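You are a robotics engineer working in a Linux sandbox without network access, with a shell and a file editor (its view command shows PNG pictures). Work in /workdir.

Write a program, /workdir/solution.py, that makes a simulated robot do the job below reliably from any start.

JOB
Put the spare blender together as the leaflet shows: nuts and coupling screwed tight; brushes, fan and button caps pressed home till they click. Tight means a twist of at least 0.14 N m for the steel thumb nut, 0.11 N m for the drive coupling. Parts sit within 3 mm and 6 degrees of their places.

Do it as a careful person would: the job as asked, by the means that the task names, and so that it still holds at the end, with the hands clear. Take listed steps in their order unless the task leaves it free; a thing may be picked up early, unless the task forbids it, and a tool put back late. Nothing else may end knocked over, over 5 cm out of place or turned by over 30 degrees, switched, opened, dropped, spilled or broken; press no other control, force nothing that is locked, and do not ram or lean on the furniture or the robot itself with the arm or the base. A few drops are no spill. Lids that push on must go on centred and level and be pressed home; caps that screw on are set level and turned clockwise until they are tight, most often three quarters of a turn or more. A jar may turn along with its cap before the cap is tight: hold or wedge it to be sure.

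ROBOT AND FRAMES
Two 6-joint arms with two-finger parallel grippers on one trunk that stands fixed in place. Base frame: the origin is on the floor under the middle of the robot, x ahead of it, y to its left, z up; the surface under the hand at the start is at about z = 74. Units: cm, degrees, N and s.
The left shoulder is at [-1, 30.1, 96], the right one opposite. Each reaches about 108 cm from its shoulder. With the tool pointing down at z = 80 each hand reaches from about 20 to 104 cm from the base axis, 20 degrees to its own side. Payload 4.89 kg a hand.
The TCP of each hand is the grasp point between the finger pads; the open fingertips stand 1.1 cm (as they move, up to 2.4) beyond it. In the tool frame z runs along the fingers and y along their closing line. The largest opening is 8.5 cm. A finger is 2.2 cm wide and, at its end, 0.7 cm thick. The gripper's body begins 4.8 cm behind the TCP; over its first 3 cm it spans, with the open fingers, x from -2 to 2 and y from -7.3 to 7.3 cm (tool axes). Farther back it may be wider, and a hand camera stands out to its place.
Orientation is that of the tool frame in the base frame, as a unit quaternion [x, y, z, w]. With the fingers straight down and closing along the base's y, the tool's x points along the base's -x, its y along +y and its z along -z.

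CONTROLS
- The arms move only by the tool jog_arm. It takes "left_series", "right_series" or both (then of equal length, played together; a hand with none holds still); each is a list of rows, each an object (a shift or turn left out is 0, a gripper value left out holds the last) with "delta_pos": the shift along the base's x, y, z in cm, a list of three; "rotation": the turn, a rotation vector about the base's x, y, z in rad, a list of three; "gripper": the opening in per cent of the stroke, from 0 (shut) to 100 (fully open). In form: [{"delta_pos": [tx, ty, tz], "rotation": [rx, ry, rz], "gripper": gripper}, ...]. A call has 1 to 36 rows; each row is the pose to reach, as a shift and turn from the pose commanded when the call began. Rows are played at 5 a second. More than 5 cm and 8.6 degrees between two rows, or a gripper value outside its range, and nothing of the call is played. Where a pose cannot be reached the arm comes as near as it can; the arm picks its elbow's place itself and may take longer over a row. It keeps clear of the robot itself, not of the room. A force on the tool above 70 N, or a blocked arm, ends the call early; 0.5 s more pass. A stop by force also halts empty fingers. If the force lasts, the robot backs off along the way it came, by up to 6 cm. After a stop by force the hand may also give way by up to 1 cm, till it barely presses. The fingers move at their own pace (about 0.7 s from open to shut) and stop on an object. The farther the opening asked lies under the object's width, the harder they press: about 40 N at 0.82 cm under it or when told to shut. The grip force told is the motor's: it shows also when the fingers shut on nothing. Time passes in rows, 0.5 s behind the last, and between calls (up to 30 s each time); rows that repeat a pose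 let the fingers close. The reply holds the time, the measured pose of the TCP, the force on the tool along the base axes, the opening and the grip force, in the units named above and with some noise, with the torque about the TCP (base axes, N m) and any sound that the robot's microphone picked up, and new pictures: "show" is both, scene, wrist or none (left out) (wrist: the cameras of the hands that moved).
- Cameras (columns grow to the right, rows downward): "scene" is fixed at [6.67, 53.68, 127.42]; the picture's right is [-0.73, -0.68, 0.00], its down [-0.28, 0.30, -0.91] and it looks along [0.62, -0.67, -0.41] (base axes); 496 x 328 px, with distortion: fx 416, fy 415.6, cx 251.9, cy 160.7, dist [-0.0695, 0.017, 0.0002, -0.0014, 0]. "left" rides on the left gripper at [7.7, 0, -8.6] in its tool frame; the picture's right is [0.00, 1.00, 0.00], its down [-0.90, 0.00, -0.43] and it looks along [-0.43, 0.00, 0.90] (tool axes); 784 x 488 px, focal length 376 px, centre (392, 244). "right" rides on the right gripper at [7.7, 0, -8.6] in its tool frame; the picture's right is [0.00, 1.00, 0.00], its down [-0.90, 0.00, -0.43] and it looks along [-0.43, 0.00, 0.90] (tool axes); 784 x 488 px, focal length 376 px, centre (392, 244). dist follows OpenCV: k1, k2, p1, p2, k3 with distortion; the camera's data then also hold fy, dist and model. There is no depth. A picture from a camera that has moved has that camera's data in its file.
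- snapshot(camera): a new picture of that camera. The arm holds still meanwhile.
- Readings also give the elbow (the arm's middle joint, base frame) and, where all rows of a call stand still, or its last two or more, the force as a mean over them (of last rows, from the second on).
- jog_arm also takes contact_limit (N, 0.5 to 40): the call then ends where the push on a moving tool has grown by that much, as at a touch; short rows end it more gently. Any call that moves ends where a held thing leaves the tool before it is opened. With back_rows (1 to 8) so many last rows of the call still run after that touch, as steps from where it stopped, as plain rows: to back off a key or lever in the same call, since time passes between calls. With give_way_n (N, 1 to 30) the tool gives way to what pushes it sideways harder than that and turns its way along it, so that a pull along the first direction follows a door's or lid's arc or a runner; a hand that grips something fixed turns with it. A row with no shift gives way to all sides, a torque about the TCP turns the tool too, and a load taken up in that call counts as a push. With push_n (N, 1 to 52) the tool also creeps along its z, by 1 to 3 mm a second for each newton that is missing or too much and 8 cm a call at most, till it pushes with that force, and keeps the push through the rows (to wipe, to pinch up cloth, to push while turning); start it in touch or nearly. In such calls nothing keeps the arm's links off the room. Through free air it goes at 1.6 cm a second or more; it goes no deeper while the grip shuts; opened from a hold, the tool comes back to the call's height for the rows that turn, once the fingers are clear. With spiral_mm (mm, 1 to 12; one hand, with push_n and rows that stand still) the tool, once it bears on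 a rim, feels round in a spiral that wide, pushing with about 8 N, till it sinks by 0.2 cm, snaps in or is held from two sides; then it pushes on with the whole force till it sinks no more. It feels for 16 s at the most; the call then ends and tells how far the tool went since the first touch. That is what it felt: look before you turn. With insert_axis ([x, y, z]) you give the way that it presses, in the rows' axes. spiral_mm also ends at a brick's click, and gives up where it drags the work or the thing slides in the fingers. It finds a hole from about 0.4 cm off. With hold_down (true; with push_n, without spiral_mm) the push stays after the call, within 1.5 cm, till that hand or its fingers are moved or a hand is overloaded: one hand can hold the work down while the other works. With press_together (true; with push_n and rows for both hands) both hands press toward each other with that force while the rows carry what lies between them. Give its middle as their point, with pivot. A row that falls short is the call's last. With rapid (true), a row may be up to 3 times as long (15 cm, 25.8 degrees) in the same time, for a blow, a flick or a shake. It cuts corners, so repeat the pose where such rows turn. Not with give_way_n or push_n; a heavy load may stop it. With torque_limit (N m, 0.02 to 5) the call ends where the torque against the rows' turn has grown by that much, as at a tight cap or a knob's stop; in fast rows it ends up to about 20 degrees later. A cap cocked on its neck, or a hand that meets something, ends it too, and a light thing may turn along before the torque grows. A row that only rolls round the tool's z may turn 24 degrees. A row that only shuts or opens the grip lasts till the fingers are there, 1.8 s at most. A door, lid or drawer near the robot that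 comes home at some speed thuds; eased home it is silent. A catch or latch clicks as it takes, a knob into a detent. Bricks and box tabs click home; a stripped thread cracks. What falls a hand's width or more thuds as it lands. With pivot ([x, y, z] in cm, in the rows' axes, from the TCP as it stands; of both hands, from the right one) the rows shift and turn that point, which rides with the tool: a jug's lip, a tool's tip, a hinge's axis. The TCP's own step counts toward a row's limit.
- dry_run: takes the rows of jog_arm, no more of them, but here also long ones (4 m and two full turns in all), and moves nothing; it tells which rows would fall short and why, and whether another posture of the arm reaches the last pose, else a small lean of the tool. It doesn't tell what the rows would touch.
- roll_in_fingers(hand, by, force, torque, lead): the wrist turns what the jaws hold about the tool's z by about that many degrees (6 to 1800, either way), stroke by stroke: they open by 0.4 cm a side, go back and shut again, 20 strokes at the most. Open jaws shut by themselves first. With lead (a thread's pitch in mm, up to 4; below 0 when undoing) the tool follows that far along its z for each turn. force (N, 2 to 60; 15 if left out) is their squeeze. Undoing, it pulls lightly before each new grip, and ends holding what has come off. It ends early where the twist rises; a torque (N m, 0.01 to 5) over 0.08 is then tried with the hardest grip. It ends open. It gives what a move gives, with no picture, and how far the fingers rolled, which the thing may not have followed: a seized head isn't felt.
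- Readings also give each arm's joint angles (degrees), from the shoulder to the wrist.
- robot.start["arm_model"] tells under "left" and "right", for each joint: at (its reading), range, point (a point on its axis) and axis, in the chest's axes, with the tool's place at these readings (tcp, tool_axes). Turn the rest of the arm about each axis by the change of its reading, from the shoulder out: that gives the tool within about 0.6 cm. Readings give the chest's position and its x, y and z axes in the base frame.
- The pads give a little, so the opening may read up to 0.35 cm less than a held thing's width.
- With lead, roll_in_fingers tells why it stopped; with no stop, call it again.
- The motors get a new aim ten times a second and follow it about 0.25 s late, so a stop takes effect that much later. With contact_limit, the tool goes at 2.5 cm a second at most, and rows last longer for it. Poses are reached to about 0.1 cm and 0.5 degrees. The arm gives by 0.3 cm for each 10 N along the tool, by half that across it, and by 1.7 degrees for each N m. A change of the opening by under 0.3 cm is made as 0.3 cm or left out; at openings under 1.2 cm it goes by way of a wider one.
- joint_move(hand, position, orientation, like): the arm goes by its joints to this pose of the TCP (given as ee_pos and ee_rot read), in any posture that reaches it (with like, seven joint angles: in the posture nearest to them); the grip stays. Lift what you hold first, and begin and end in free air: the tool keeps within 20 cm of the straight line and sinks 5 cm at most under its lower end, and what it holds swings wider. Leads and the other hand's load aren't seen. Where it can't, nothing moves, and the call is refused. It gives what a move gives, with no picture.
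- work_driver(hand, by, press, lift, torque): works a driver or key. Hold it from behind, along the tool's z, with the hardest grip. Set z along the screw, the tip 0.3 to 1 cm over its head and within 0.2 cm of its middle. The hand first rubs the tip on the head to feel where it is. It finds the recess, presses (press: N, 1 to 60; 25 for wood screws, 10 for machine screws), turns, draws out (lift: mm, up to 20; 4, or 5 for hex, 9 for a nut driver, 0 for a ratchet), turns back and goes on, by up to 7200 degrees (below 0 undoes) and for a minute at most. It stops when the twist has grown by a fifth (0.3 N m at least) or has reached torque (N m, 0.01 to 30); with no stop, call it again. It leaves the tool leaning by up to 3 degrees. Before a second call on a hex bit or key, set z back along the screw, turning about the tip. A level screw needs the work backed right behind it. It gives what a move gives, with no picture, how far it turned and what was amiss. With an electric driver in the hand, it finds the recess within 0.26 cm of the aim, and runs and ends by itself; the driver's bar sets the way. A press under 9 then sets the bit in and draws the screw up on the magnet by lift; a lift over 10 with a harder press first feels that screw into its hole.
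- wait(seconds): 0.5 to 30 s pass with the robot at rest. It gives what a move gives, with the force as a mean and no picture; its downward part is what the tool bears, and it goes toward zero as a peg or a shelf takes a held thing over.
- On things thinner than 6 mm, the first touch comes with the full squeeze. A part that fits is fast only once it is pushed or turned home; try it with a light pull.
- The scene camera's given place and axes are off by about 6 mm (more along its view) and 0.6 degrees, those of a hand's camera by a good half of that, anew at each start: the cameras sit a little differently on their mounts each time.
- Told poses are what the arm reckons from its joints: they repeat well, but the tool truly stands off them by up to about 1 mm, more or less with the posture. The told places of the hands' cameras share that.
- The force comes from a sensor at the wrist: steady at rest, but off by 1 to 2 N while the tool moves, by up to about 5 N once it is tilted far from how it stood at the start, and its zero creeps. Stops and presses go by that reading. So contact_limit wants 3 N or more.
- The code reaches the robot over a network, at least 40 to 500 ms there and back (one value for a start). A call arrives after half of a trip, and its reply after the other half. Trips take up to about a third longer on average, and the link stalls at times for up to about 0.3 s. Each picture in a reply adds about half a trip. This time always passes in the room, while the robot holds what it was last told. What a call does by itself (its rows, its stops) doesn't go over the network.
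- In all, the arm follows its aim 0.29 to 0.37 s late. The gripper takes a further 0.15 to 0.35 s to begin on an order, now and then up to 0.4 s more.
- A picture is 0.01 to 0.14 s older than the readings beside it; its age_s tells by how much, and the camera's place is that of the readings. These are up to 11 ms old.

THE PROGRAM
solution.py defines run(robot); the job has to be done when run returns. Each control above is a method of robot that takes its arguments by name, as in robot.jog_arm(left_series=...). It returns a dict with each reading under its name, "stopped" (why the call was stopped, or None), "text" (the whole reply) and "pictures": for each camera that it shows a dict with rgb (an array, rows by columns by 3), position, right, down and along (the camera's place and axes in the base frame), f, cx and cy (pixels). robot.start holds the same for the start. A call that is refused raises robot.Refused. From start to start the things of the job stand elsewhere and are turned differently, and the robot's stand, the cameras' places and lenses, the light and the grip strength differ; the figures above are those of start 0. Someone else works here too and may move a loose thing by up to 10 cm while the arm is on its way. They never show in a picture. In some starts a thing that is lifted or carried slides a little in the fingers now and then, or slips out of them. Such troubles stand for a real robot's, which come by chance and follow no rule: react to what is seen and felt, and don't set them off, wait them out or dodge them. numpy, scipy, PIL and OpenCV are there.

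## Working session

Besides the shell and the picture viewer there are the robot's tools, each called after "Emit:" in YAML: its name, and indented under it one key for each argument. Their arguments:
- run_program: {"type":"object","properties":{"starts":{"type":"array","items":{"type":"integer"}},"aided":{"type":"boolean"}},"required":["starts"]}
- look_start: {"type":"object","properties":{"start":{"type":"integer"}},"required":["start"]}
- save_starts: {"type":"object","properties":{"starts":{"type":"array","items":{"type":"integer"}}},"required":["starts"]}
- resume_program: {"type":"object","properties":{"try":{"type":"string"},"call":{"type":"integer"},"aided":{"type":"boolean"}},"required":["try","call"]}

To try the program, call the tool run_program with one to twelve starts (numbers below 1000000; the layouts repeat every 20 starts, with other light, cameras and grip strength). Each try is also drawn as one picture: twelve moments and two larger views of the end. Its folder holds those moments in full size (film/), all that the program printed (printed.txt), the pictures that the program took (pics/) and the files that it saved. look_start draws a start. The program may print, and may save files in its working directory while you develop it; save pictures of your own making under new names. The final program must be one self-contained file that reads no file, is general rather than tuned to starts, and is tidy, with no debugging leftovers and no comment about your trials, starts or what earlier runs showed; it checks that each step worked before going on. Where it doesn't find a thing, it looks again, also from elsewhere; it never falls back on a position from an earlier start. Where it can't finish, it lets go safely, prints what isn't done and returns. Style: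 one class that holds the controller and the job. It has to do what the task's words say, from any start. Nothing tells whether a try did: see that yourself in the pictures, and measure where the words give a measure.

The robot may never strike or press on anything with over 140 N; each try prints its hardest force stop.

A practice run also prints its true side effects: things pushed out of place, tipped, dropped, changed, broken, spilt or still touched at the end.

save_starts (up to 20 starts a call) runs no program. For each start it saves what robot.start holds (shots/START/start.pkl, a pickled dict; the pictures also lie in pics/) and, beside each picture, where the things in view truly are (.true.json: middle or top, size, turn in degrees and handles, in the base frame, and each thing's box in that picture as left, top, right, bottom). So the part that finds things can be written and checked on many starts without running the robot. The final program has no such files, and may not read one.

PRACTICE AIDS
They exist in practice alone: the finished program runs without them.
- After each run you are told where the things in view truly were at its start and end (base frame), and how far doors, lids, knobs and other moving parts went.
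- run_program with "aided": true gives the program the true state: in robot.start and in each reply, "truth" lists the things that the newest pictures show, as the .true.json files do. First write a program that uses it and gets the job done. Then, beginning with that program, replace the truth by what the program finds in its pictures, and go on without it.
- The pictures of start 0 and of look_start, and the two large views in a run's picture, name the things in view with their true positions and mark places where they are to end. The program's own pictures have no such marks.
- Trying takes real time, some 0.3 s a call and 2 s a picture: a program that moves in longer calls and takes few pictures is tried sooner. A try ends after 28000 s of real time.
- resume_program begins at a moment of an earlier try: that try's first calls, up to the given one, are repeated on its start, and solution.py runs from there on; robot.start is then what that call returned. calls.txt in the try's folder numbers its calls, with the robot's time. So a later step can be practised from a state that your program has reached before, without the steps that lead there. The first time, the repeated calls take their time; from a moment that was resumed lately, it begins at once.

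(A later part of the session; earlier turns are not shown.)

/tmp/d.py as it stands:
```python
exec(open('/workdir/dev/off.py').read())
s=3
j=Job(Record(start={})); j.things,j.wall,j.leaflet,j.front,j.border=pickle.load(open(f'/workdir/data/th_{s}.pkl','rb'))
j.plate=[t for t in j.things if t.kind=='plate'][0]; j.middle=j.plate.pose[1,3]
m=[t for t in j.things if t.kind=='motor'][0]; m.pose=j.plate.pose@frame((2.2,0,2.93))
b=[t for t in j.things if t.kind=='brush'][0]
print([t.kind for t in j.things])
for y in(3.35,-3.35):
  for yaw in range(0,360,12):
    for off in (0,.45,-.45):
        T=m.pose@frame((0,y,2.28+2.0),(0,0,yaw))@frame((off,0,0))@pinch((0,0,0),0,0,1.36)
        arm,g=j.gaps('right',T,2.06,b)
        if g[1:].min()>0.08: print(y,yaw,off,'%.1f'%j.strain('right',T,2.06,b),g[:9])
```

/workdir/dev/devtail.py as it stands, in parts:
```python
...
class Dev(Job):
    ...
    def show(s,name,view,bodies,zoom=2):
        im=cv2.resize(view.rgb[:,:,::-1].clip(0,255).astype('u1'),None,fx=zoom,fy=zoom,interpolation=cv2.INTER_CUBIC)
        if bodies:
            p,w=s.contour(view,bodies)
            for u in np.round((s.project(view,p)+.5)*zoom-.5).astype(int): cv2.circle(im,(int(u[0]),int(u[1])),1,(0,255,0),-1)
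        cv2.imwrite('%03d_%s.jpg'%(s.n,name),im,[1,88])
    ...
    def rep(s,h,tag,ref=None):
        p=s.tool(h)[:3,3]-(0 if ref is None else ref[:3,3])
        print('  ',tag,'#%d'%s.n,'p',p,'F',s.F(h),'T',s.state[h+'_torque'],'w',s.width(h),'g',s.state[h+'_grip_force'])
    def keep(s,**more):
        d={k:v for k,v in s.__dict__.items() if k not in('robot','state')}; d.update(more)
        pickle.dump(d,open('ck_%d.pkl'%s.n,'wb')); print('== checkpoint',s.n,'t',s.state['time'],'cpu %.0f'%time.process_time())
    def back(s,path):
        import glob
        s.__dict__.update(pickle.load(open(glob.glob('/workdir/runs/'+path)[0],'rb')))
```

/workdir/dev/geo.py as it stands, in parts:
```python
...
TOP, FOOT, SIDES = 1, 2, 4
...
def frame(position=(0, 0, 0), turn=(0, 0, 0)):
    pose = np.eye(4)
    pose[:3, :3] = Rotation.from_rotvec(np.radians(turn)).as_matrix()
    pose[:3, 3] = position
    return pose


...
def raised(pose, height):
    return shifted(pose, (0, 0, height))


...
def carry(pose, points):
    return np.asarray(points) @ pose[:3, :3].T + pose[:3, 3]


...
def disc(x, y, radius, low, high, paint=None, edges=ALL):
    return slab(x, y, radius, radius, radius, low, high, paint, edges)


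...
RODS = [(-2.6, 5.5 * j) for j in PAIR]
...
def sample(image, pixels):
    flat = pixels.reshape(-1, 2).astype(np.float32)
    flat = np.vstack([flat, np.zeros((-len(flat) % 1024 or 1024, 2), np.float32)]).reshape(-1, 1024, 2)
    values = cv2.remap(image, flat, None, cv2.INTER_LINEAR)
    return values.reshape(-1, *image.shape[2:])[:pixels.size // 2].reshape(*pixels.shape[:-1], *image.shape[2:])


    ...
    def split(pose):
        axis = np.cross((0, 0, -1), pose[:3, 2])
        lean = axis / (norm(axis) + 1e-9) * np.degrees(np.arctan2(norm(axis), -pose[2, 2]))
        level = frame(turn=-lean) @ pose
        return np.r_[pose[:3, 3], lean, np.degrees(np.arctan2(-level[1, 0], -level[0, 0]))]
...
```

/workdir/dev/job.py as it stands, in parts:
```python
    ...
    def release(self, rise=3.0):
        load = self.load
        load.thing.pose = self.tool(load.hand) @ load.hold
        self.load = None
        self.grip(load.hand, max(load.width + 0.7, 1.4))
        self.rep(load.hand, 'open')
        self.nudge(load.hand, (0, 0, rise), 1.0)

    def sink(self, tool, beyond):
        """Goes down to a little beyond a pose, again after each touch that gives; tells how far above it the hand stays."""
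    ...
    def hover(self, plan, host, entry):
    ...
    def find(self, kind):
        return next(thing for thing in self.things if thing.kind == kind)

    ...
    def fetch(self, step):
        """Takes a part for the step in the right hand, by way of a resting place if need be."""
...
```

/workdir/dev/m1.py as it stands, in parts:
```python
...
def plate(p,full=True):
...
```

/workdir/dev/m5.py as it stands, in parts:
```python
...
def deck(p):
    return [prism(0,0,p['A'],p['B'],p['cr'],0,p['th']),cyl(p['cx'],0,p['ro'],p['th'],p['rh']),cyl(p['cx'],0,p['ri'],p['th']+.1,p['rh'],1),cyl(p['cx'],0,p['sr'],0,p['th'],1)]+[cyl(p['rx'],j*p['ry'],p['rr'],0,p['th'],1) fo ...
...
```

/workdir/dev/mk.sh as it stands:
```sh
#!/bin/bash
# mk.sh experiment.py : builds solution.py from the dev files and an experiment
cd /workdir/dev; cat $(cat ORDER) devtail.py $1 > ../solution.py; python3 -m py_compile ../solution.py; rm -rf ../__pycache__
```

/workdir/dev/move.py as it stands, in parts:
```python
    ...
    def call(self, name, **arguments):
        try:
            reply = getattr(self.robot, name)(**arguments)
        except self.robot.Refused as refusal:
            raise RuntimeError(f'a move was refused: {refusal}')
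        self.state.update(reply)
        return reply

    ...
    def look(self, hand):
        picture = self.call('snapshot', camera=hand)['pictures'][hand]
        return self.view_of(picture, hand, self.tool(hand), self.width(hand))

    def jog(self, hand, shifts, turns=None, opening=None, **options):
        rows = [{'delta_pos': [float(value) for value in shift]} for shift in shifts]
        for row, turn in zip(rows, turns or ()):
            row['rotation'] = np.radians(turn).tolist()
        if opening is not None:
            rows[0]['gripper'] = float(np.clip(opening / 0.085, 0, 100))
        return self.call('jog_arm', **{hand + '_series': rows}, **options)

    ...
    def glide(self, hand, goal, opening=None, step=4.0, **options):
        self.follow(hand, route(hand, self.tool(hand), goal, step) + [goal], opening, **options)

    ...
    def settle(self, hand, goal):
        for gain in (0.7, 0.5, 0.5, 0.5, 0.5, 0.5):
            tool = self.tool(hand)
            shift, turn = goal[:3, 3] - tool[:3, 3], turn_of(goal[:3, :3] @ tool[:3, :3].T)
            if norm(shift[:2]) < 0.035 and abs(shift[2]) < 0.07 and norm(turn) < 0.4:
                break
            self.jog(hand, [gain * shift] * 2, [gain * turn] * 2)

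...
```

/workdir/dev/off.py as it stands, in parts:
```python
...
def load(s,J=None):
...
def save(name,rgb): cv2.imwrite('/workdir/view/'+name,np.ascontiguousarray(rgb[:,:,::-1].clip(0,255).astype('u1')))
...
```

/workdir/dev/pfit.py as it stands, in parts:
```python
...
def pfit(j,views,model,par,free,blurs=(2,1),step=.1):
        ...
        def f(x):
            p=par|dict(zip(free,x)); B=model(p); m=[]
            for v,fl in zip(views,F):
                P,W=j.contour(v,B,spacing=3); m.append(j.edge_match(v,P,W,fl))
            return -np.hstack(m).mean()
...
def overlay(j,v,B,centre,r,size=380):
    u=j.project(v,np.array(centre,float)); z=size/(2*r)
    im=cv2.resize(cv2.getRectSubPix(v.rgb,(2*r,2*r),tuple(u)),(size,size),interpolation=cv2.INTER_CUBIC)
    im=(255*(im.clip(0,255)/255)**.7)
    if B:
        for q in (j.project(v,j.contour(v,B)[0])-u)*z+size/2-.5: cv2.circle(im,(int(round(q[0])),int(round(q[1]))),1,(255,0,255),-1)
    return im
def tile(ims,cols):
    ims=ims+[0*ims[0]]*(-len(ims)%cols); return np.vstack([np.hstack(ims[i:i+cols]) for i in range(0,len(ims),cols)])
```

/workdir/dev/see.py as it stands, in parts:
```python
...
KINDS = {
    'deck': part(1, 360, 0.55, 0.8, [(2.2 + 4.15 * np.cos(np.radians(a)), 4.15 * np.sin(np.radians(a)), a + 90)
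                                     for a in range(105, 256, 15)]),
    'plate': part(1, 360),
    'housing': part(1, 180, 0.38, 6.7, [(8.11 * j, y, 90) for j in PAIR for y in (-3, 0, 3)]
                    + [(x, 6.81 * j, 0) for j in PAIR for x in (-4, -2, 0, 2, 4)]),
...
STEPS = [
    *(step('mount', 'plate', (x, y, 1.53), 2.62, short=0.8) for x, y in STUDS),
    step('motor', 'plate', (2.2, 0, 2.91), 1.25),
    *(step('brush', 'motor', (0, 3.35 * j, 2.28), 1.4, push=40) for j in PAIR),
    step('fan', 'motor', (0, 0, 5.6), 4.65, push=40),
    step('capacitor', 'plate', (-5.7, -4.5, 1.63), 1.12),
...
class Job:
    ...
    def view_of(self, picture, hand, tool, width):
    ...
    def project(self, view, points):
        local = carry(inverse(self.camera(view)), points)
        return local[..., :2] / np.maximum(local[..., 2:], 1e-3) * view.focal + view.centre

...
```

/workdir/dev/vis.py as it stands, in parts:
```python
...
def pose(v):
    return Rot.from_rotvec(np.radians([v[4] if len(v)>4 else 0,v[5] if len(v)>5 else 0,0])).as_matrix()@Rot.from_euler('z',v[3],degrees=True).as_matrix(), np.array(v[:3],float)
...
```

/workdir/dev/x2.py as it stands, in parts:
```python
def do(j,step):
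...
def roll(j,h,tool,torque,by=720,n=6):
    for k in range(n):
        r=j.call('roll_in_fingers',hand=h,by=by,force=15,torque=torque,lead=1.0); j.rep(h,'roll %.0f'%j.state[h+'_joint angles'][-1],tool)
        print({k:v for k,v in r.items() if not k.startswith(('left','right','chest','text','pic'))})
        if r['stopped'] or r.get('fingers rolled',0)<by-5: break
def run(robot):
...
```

View /workdir/view/a.jpg

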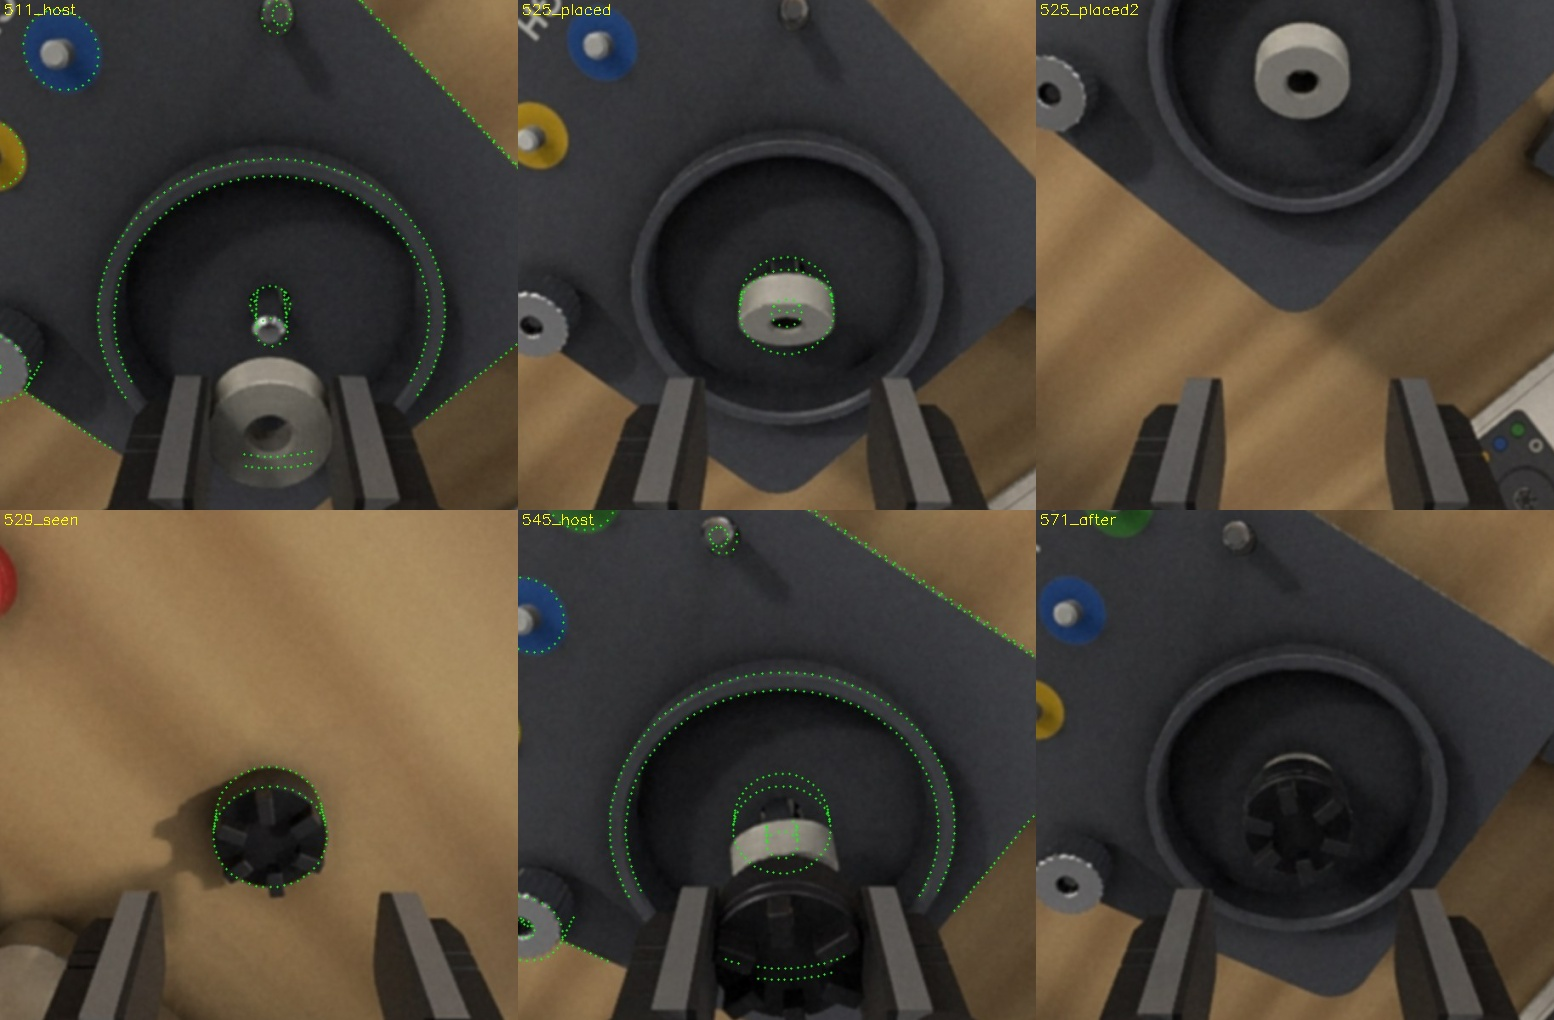

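```bash
cd /workdir
ls runs/014_start22/ck_* | tr '\n' ' '; cat dev/xlib.py > dev/x2.py; cat >> dev/x2.py <<'E'
def roll(j,h,tool,torque,by=720,n=6):
    for k in range(n):
        r=j.call('roll_in_fingers',hand=h,by=by,force=15,torque=torque,lead=1.0); j.rep(h,'roll %.0f'%j.state[h+'_joint angles'][-1],tool)
        if r['stopped'] or r.get('fingers rolled',0)<by-5: break
def run(robot):
    j=Dev(robot); j.back('014_*/ck_500.pkl'); h='right'
    KINDS['seal'].squeeze=.8; STEPS[14].push=30
    do(j,STEPS[14])
    step=STEPS[15]
    plan=j.fetch(step); host=j.find(step.host)
    goal=j.hover(plan,host,step.entry)
    tool=goal@inverse(j.load.hold); j.keep(goal=goal)
    j.glide(h,raised(tool,2)); j.settle(h,raised(tool,2)); j.sink(tool,.3)
    r=j.jog(h,np.zeros((4,3)),push_n=8); j.rep(h,'push',tool)
    j.keep(goal=goal)
    roll(j,h,tool,.15,360,10)
    t=j.load.thing; j.release(5); t.pose=j.goal; t.seat=True
    j.show('after',j.look(h),[])
E
dev/mk.sh x2.py
```

```text
runs/014_start22/ck_500.pkl runs/014_start22/ck_511.pkl runs/014_start22/ck_525.pkl runs/014_start22/ck_545.pkl runs/014_start22/ck_556.pkl runs/014_start22/ck_571.pkl runs/014_start22/ck_597.pkl runs/014_start22/ck_610.pkl runs/014_start22/ck_633.pkl runs/014_start22/ck_654.pkl runs/014_start22/ck_665.pkl runs/014_start22/ck_678.pkl runs/014_start22/ck_693.pkl runs/014_start22/ck_707.pkl 
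```

Emit:
resume_program:
  try: "014_start22"
  call: 500

```text
start 22: the program ran to its end; ended at 1191 s after 72 calls; force stops 0; side effects: none; picture: runs/015_start22/film.png
truly, at the start (base frame, cm): rubber mount middle [51.6, 9.9, 74.7], turned -118.0 degrees; rubber mount middle [50.0, -3.9, 74.7], turned 8.0 degrees; rubber mount middle [55.6, 12.0, 74.7], turned 82.0 degrees; rubber mount middle [77.1, -3.1, 74.7], turned -4.0 degrees; blender motor middle [53.8, -32.2, 79.1], turned 91.0 degrees; circuit board middle [73.4, -9.8, 77.0], turned -78.0 degrees; capacitor middle [67.2, -6.2, 75.6], turned 162.0 degrees; blender housing middle [71.2, 8.6, 78.6], turned 178.0 degrees; blender deck middle [73.3, -44.3, 75.1], turned 75.0 degrees; shaft seal middle [41.8, -1.5, 74.4], turned 65.0 degrees; carbon brush middle [50.8, 1.6, 74.7], turned 69.0 degrees; carbon brush middle [51.1, 15.6, 74.7], turned -107.0 degrees; cooling fan middle [76.0, -23.8, 74.7], turned -8.0 degrees; steel thumb nut middle [61.6, -31.9, 75.0], turned -147.0 degrees; steel thumb nut middle [44.7, -42.5, 75.0], turned -94.0 degrees; drive coupling middle [43.7, -21.5, 75.0], turned -64.0 degrees
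truly, at the end (base frame, cm): blender motor middle [61.1, -17.1, 82.1], turned 91.0 degrees; blender housing middle [59.0, -17.2, 80.2], turned 90.0 degrees; blender deck middle [59.0, -17.2, 85.9], turned -90.0 degrees; shaft seal middle [61.0, -17.1, 85.8], turned -25.0 degrees; steel thumb nut middle [56.3, -22.6, 86.4], turned -13.0 degrees; steel thumb nut middle [44.7, -42.5, 75.0], turned -94.0 degrees; drive coupling middle [63.0, -18.9, 86.9], turned 64.0 degrees; green button cap middle [42.9, -51.2, 74.6], turned -55.0 degrees; blue button cap middle [46.4, -9.1, 74.6], turned -74.0 degrees; yellow button cap middle [45.3, -38.1, 74.6], turned -38.0 degrees; red button cap middle [44.8, -31.0, 74.6], turned -148.0 degrees; blender chassis middle [58.9, -17.2, 80.5], turned -90.0 degrees; card stand middle [74.1, -9.6, 74.7], turned -75.0 degrees; brush stand middle [58.7, -0.5, 75.0], turned -90.0 degrees; oak stave middle [52.1, 45.3, 78.2], turned -90.0 degrees; oak stave middle [52.1, 40.8, 78.2], turned -90.0 degrees
h
   down #525 p [-0.   -0.03  1.8 ] F [ 0.1  0.9 -0.3] T [-0.14, 0.04, 0.04] w 2.24 g 17.0
   #526 jog_arm the right tool went since the first touch: [-0.27, 0.16, -0.37]
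   spiral #526 p [-0.27  0.12  1.43] F [ 5.1 -2.8  9.2] T [-0.23, 0.09, 0.02] w 2.39 g 24.8
   push 8 #527 p [-0.29  0.08  1.41] F [ 5.7 -2.   6.8] T [-0.2, 0.07, 0.01] w 2.39 g 24.0
   push 16 #528 p [-0.23  0.13  1.31] F [ 6.5 -3.3 15.1] T [-0.26, -0.03, 0.01] w 2.39 g 24.2
   push 26 #529 p [-0.19  0.13  0.51] F [ 6.4 -0.9 16.1] T [-0.23, -0.04, 0.03] w 2.39 g 24.5
   push 36 #530 p [-0.22  0.17 -0.04] F [ 2.9 -2.5 32.3] T [-0.22, 0.19, 0.04] w 2.39 g 25.3
   push 46 #531 p [-0.22  0.17 -0.05] F [ 0.2 -3.7 45.8] T [-0.22, 0.35, 0.03] w 2.39 g 24.5
   relaxed #532 p [-0.22  0.17 -0.05] F [ 7.3 -1.  14.2] T [-0.18, 0.06, 0.07] w 2.39 g 24.4
   open #533 p [ 61.02 -17.16  87.78] F [ 0.7  1.2 -0.1] T [-0.18, 0.12, 0.0] w 3.33 g 0.1
placed [-0.17  0.13  0.09 -0.04  0.04  0.  ] 0.85 137
== checkpoint 538 t 1121.4 cpu 2
plan coupling right 4.27 direct [ 61.2  -17.37  86.21] tool z [-0. -0. -1.] x [-0.5   0.87 -0.  ]
seen coupling [ 43.72 -21.68  74.03] [0.01 0.01 0.02] [-0.01  0.    0.  ] match 0.73 paint 0.66 spread [0.1  0.08 0.32]
   at #555 p [ 0.02 -0.    0.05] F [ 1.2  1.2 -0.5] T [-0.17, 0.18, 0.03] w 4.45 g 0.1
   grip #556 p [ 0.02 -0.01  0.05] F [ 1.1  1.3 -0.2] T [-0.17, 0.17, 0.04] w 2.96 g 35.4
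   lifted #557 p [-0.02 -0.05  2.52] F [ 0.7  1.  -0.5] T [-0.14, 0.09, 0.02] w 2.96 g 35.7
held coupling [ 0.   -0.05 -0.14] [ 0.    0.03 -0.  ] match [0.57 0.58 0.15] 53
held coupling [-0.   -0.02 -0.06] [ 0.01 -0.   -0.  ] match [0.51 0.47 0.19] 53
group [-0.   -0.01 -0.03] [-0.03 -0.01 -0.33] match 0.74 712
host deck [ 0.    0.    0.01 -0.01 -0.    0.02] match 0.86 506 spread [0.05 0.06 0.12]
== checkpoint 560 t 1155.1 cpu 3
   #566 jog_arm stopped in row 8 (right hand): touch
   down #566 p [ 0.04 -0.01  1.14] F [0.9 1.  0.5] T [-0.14, 0.12, 0.02] w 2.96 g 35.8
   #567 jog_arm stopped in row 4 (right hand): touch
   down #567 p [0.04 0.   1.14] F [0.8 1.2 0.3] T [-0.16, 0.08, 0.04] w 2.96 g 35.9
   push #568 p [0.03 0.   1.14] F [0.9 1.2 8.1] T [-0.15, 0.12, 0.03] w 2.96 g 35.9
== checkpoint 568 t 1166.8 cpu 3
   #569 roll_in_fingers fingers rolled: 60.0 | strokes: 1 | stopped: the grip shut on nothing
   roll -48 #569 p [-0.26  0.11  1.82] F [ 1.2  0.9 -0.6] T [-0.12, 0.18, 0.0] w 0.0 g 33.1
   open #570 p [ 61.   -17.24  90.64] F [ 0.9  1.  -0.5] T [-0.14, 0.14, 0.01] w 3.69 g 0.0
```

```bash
cd /workdir && cut -c1-200 runs/015_*/printed.txt | grep -v "   at #\|lifted\|checkpoint\|   open\|   above" | head -40
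```

```text
#### step 14 seal
plan seal right 1.78 direct [ 61.21 -17.47  85.3 ] tool z [ 0. -0. -1.] x [-0.66  0.75  0.  ]
seen seal [41.83 -1.62 73.98] [ 0.06  0.03 -0.02] [ 0.   -0.01  0.  ] match 0.91 paint 0.59 spread [0.08 0.07 0.27]
   grip #514 p [ 0.02 -0.03  0.01] F [ 0.2  0.9 -0.4] T [-0.11, 0.04, 0.04] w 2.28 g 18.6
held seal [-0.   -0.05 -0.01] [ 0.    0.01 -0.  ] match [0.51 0.51 0.21] 64
held seal [-0.   -0.02 -0.08] [ 0.  0. -0.] match [0.44 0.09 0.2 ] 65
group [-0.01  0.09 -0.01] [ 0.03  0.21 -0.36] match 0.74 667
host deck [-0.    0.    0.01 -0.05 -0.19  0.04] match 0.83 517 spread [0.05 0.05 0.12]
   #524 jog_arm stopped in row 7 (right hand): touch
   down #524 p [ 0.01 -0.01  1.87] F [ 0.7  0.9 -0.4] T [-0.12, 0.11, 0.03] w 2.24 g 17.9
   #525 jog_arm stopped in row 4 (right hand): touch
   down #525 p [-0.   -0.03  1.8 ] F [ 0.1  0.9 -0.3] T [-0.14, 0.04, 0.04] w 2.24 g 17.0
   #526 jog_arm the right tool went since the first touch: [-0.27, 0.16, -0.37]
   spiral #526 p [-0.27  0.12  1.43] F [ 5.1 -2.8  9.2] T [-0.23, 0.09, 0.02] w 2.39 g 24.8
   push 8 #527 p [-0.29  0.08  1.41] F [ 5.7 -2.   6.8] T [-0.2, 0.07, 0.01] w 2.39 g 24.0
   push 16 #528 p [-0.23  0.13  1.31] F [ 6.5 -3.3 15.1] T [-0.26, -0.03, 0.01] w 2.39 g 24.2
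   push 26 #529 p [-0.19  0.13  0.51] F [ 6.4 -0.9 16.1] T [-0.23, -0.04, 0.03] w 2.39 g 24.5
   push 36 #530 p [-0.22  0.17 -0.04] F [ 2.9 -2.5 32.3] T [-0.22, 0.19, 0.04] w 2.39 g 25.3
   push 46 #531 p [-0.22  0.17 -0.05] F [ 0.2 -3.7 45.8] T [-0.22, 0.35, 0.03] w 2.39 g 24.5
   relaxed #532 p [-0.22  0.17 -0.05] F [ 7.3 -1.  14.2] T [-0.18, 0.06, 0.07] w 2.39 g 24.4
placed [-0.17  0.13  0.09 -0.04  0.04  0.  ] 0.85 137
plan coupling right 4.27 direct [ 61.2  -17.37  86.21] tool z [-0. -0. -1.] x [-0.5   0.87 -0.  ]
seen coupling [ 43.72 -21.68  74.03] [0.01 0.01 0.02] [-0.01  0.    0.  ] match 0.73 paint 0.66 spread [0.1  0.08 0.32]
   grip #556 p [ 0.02 -0.01  0.05] F [ 1.1  1.3 -0.2] T [-0.17, 0.17, 0.04] w 2.96 g 35.4
held coupling [ 0.   -0.05 -0.14] [ 0.    0.03 -0.  ] match [0.57 0.58 0.15] 53
held coupling [-0.   -0.02 -0.06] [ 0.01 -0.   -0.  ] match [0.51 0.47 0.19] 53
group [-0.   -0.01 -0.03] [-0.03 -0.01 -0.33] match 0.74 712
host deck [ 0.    0.    0.01 -0.01 -0.    0.02] match 0.86 506 spread [0.05 0.06 0.12]
   #566 jog_arm stopped in row 8 (right hand): touch
   down #566 p [ 0.04 -0.01  1.14] F [0.9 1.  0.5] T [-0.14, 0.12, 0.02] w 2.96 g 35.8
   #567 jog_arm stopped in row 4 (right hand): touch
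   down #567 p [0.04 0.   1.14] F [0.8 1.2 0.3] T [-0.16, 0.08, 0.04] w 2.96 g 35.9
   push #568 p [0.03 0.   1.14] F [0.9 1.2 8.1] T [-0.15, 0.12, 0.03] w 2.96 g 35.9
   #569 roll_in_fingers fingers rolled: 60.0 | strokes: 1 | stopped: the grip shut on nothing
   roll -48 #569 p [-0.26  0.11  1.82] F [ 1.2  0.9 -0.6] T [-0.12, 0.18, 0.0] w 0.0 g 33.1
```

```bash
cd /workdir
ls runs/011_start22/pics | tail -14 | tr '\n' ' '; ls runs/015_start22/pics | tr '\n' ' '; cat runs/015_start22/pics/$(ls runs/015_start22/pics | grep json | tail -1) | head -c 600
```

```text
478_right.json 478_right.png 484_right.json 484_right.png 486_right.json 486_right.png 491_right.json 491_right.png 493_right.json 493_right.png 507_right.json 507_right.png 509_right.json 509_right.png 559_right.json 559_right.png 561_right.json 561_right.png 563_right.json 563_right.png 575_right.json 575_right.png 577_right.json 577_right.png 596_right.json 596_right.png 598_right.json 598_right.png 600_right.json 600_right.png 602_right.json 602_right.png 618_right.json 618_right.png 620_right.json 620_right.png 633_right.json 633_right.png {"position": [57.11, -23.94, 104.28], "right": [-0.8641, 0.5033, -0.0014], "down": [0.4537, 0.7802, 0.4308], "along": [0.2179, 0.3716, -0.9024], "f": 376.2, "cx": 392.0, "cy": 244.0, "age_s": 0.024}
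```

```bash
cd /workdir && cat >> dev/off.py <<'E'
import json,glob
MOUNT=frame((7.7,0,-8.6)); MOUNT[:3,:3]=Rotation.from_matrix(np.c_[[0,1,0],[-.902,0,-.432],[-.432,0,.902]]).as_matrix()
def ck(path):
    j=Job(Record(start={})); j.__dict__.update(pickle.load(open(glob.glob('/workdir/runs/'+path)[0],'rb'))); return j
def pics(run): return sorted(glob.glob(f'/workdir/runs/{run}_*/pics/*_right.png'),key=lambda f:int(f.split('/')[-1].split('_')[0]))
def pic(j,f,width=3):
    p=json.load(open(f[:-3]+'json')); p['rgb']=cv2.imread(f)[:,:,::-1]
    cam=frame(p['position']); cam[:3,:3]=np.c_[p['right'],p['down'],p['along']]
    return j.view_of(p,'right',cam@inverse(MOUNT),width)
E
cat > /tmp/c.py <<'E'
exec(open('/workdir/dev/off.py').read())
j=ck('011_*/ck_460.pkl'); P=pics('011'); print([f.split('/')[-1][:3] for f in P[-30:]])
deck=[t for t in j.things if t.kind=='deck'][0]; mo=[t for t in j.things if t.kind=='motor'][0]
ims=[]
V=[pic(j,f) for f in P[-2:]]+[pic(j,f) for f in pics('015') if f[-13:-10] in('598','600','602')]+[pic(j,pics('012')[-6])]
print([f[-13:-10] for f in pics('012')],[f[-13:-10] for f in pics('015')])
for v in V:
    for c in [carry(mo.pose,(0,0,10))]+[carry(j.plate.pose,(x,y,12.7)) for x,y in RODS]:
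        u=j.project(v,c)
        if 20<u[0]<764 and 20<u[1]<468 and sample(v.clear,u[None])[0]>.5: ims.append(overlay(j,v,[],c,24,300))
save('a.png',tile(ims[:15],5))
E
python3 /tmp/c.py
```

```text
['388', '390', '392', '394', '396', '401', '403', '414', '416', '418', '420', '428', '431', '440', '442', '444', '446', '451', '453', '463', '465', '467', '469', '478', '484', '486', '491', '493', '507', '509']
['510', '512', '514', '521', '523', '534', '540', '547', '553'] ['559', '561', '563', '575', '577', '596', '598', '600', '602', '618', '620', '633']
```

View /workdir/view/a.png

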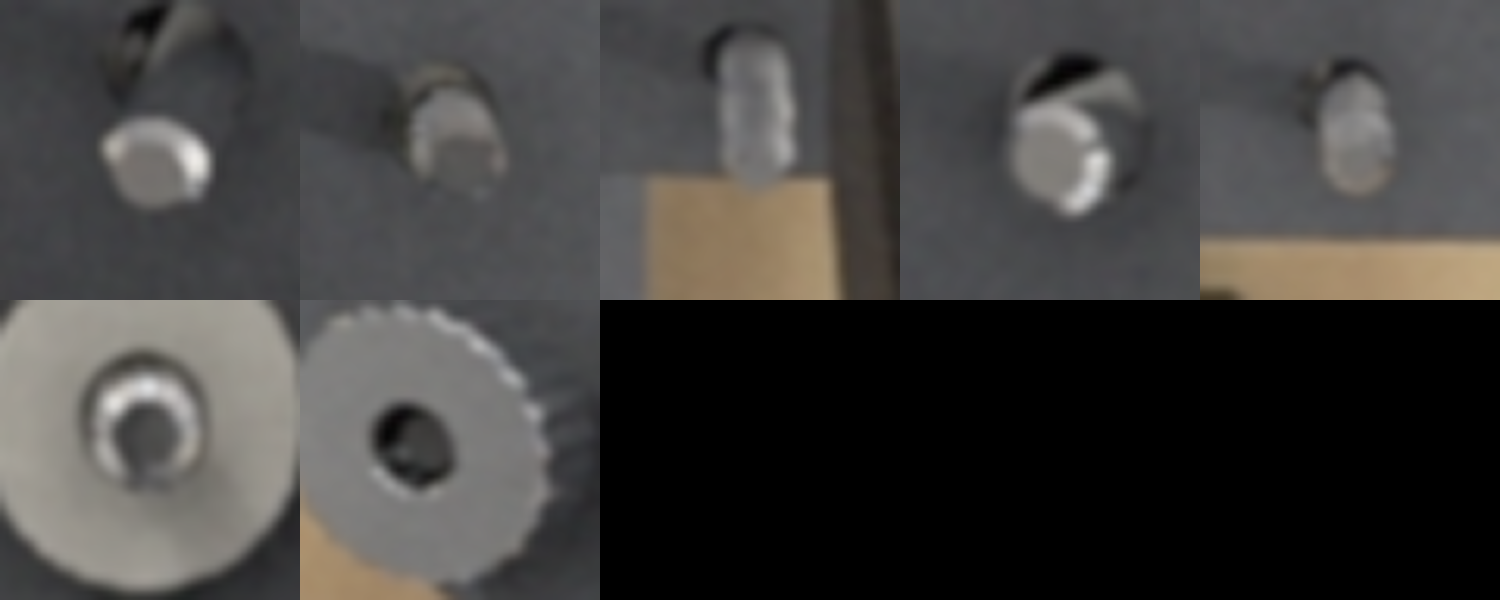

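```bash
cd /workdir && cat > /tmp/c.py <<'E'
exec(open('/workdir/dev/off.py').read())
j=ck('011_*/ck_460.pkl'); P=pics('011')
deck=[t for t in j.things if t.kind=='deck'][0]; mo=[t for t in j.things if t.kind=='motor'][0]
V=[pic(j,f) for f in P[-2:]]+[pic(j,f) for f in pics('015') if f[-13:-10] in('577',)]
c=carry(mo.pose,(0,0,10.25)); print(c,j.plate.pose[:3,3],mo.pose[:3,3],deck.pose[:3,3])
model=lambda p:[(np.array([disc(0,0,p['R'],-2,-p['h'],None,TOP),disc(0,0,p['r'],-.5,0,None,TOP)]),frame((p['x'],p['y'],p['z'])))]
p=pfit(j,V,model,dict(x=c[0],y=c[1],z=c[2],R=.39,r=.24,h=.15),'x y z',(1.5,1),.1)
p=pfit(j,V,model,p,'x y z R r h',(.7,),.05)
ims=[overlay(j,v,model(p),(p['x'],p['y'],p['z']),24,300) for v in V]
V=V[:2]+[pic(j,f) for f in pics('012') if f[-13:-10] in('523',)]
for x,y in RODS:
    c=carry(j.plate.pose,(x,y,13.0)); print(c)
    W=[v for v in V if sample(v.clear,j.project(v,c)[None])[0]>.5]
    model=lambda p:[(np.array([disc(0,0,p['R'],-1.5,-p['h'],None,TOP|SIDES),disc(0,0,p['r'],-.5,0,None,TOP)]),frame((p['x'],p['y'],p['z'])))]
    p=pfit(j,W,model,dict(x=c[0],y=c[1],z=c[2],R=.3,r=.19,h=.12),'x y z',(1.5,1),.1)
    p=pfit(j,W,model,p,'x y z R r h',(.7,),.05)
    ims+=[overlay(j,v,model(p),(p['x'],p['y'],p['z']),24,300) for v in W]
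# mounts and others in hand
for f in [f for f in P if int(f[-13:-10].replace('/','').replace('s','0')) <140][-9:]:
    v=pic(j,f,1.4); print(f[-13:-10],end=' ')
    ims.append(overlay(j,v,[],carry(v.fingers[1],(0,0,2.1)),45,300))
save('a.png',tile(ims[:15],5))
E
python3 /tmp/c.py
```

```text
[ 61.19 -17.33  87.22] [ 59.05 -17.32  74.03] [ 61.19 -17.35  76.97] [ 59.04 -17.31  84.76]
{'x': 61.084, 'y': -17.289, 'z': 87.265} -0.566
{'x': 61.087, 'y': -17.285, 'z': 87.371, 'R': 0.413, 'r': 0.256, 'h': 0.298} -0.682
[ 56.42 -22.8   87.03]
{'x': 56.352, 'y': -22.767, 'z': 86.862} -0.421
{'x': 56.356, 'y': -22.759, 'z': 86.848, 'R': 0.335, 'r': 0.172, 'h': 0.162} -0.489
[ 56.46 -11.8   87.02]
{'x': 56.36, 'y': -11.601, 'z': 86.708} -0.43
{'x': 56.362, 'y': -11.64, 'z': 86.673, 'R': 0.337, 'r': 0.313, 'h': 0.108} -0.539
120 122 125 127 129 132 134 136 138 
```

View /workdir/view/a.png

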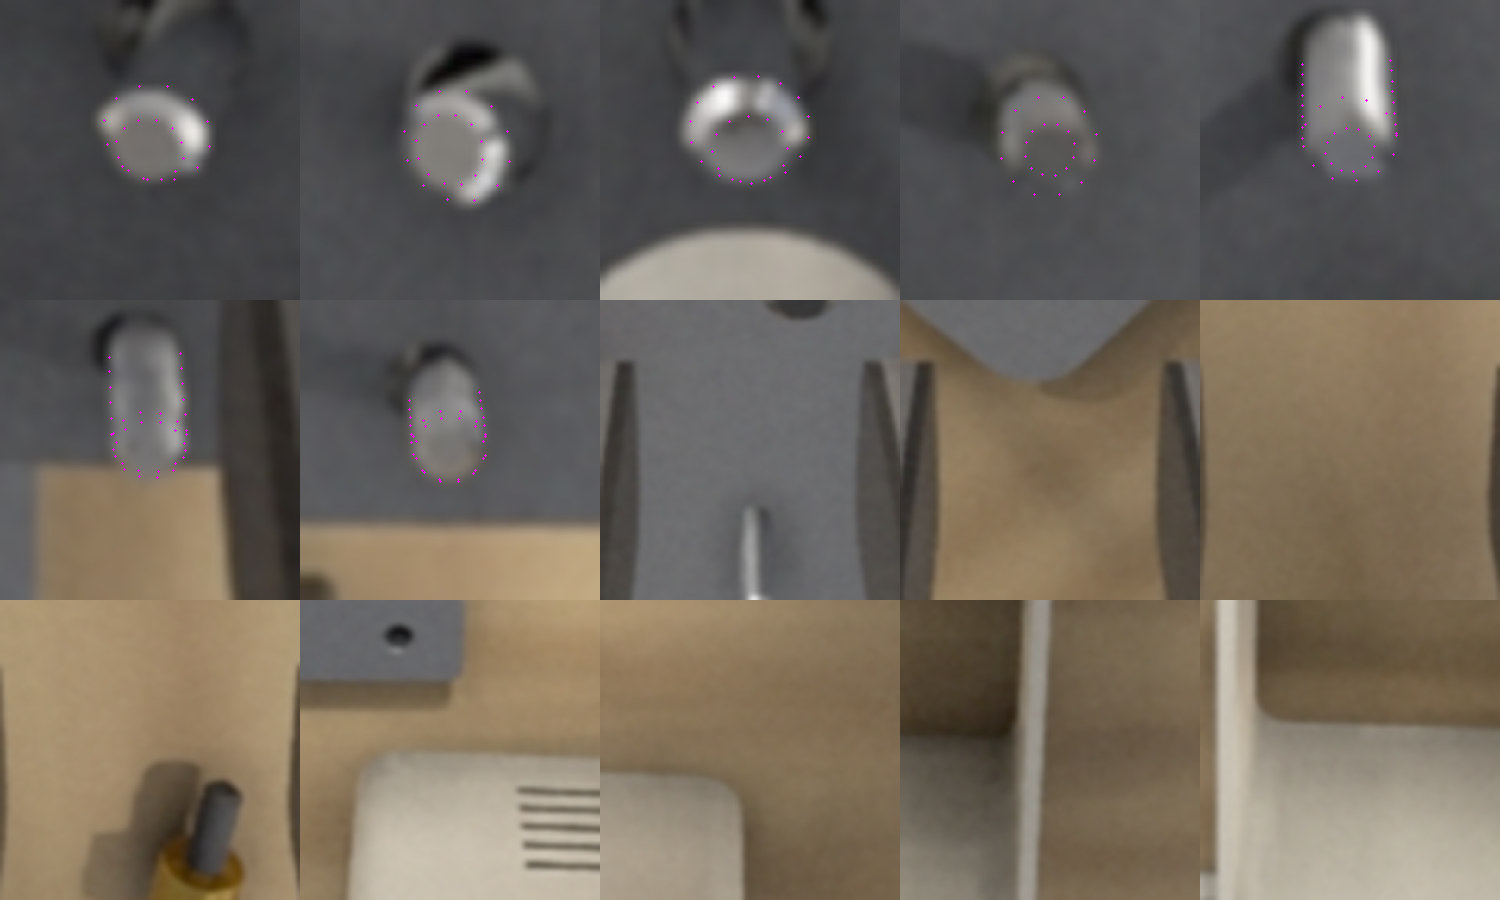

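```bash
cd /workdir; wc -l dev/*.py; cat dev/mk.sh
```

```text
   376 dev/core.py
   376 dev/core_old.py
    29 dev/devtail.py
    35 dev/e1.py
    15 dev/e2.py
   103 dev/find.py
    18 dev/g1.py
   326 dev/geo.py
   277 dev/job.py
    29 dev/kin.py
    36 dev/lib0.py
    22 dev/m1.py
    10 dev/m2.py
    17 dev/m3.py
    18 dev/m4.py
    25 dev/m5.py
    15 dev/mont.py
    13 dev/montage.py
   211 dev/move.py
    33 dev/off.py
    30 dev/ortho.py
    23 dev/pfit.py
   265 dev/see.py
    65 dev/tail0.py
   146 dev/vis.py
    30 dev/x1.py
    44 dev/x2.py
    26 dev/xlib.py
  2613 total
#!/bin/bash
# mk.sh experiment.py : builds solution.py from the dev files and an experiment
cd /workdir/dev; cat $(cat ORDER) devtail.py $1 > ../solution.py; python3 -m py_compile ../solution.py; rm -rf ../__pycache__
```

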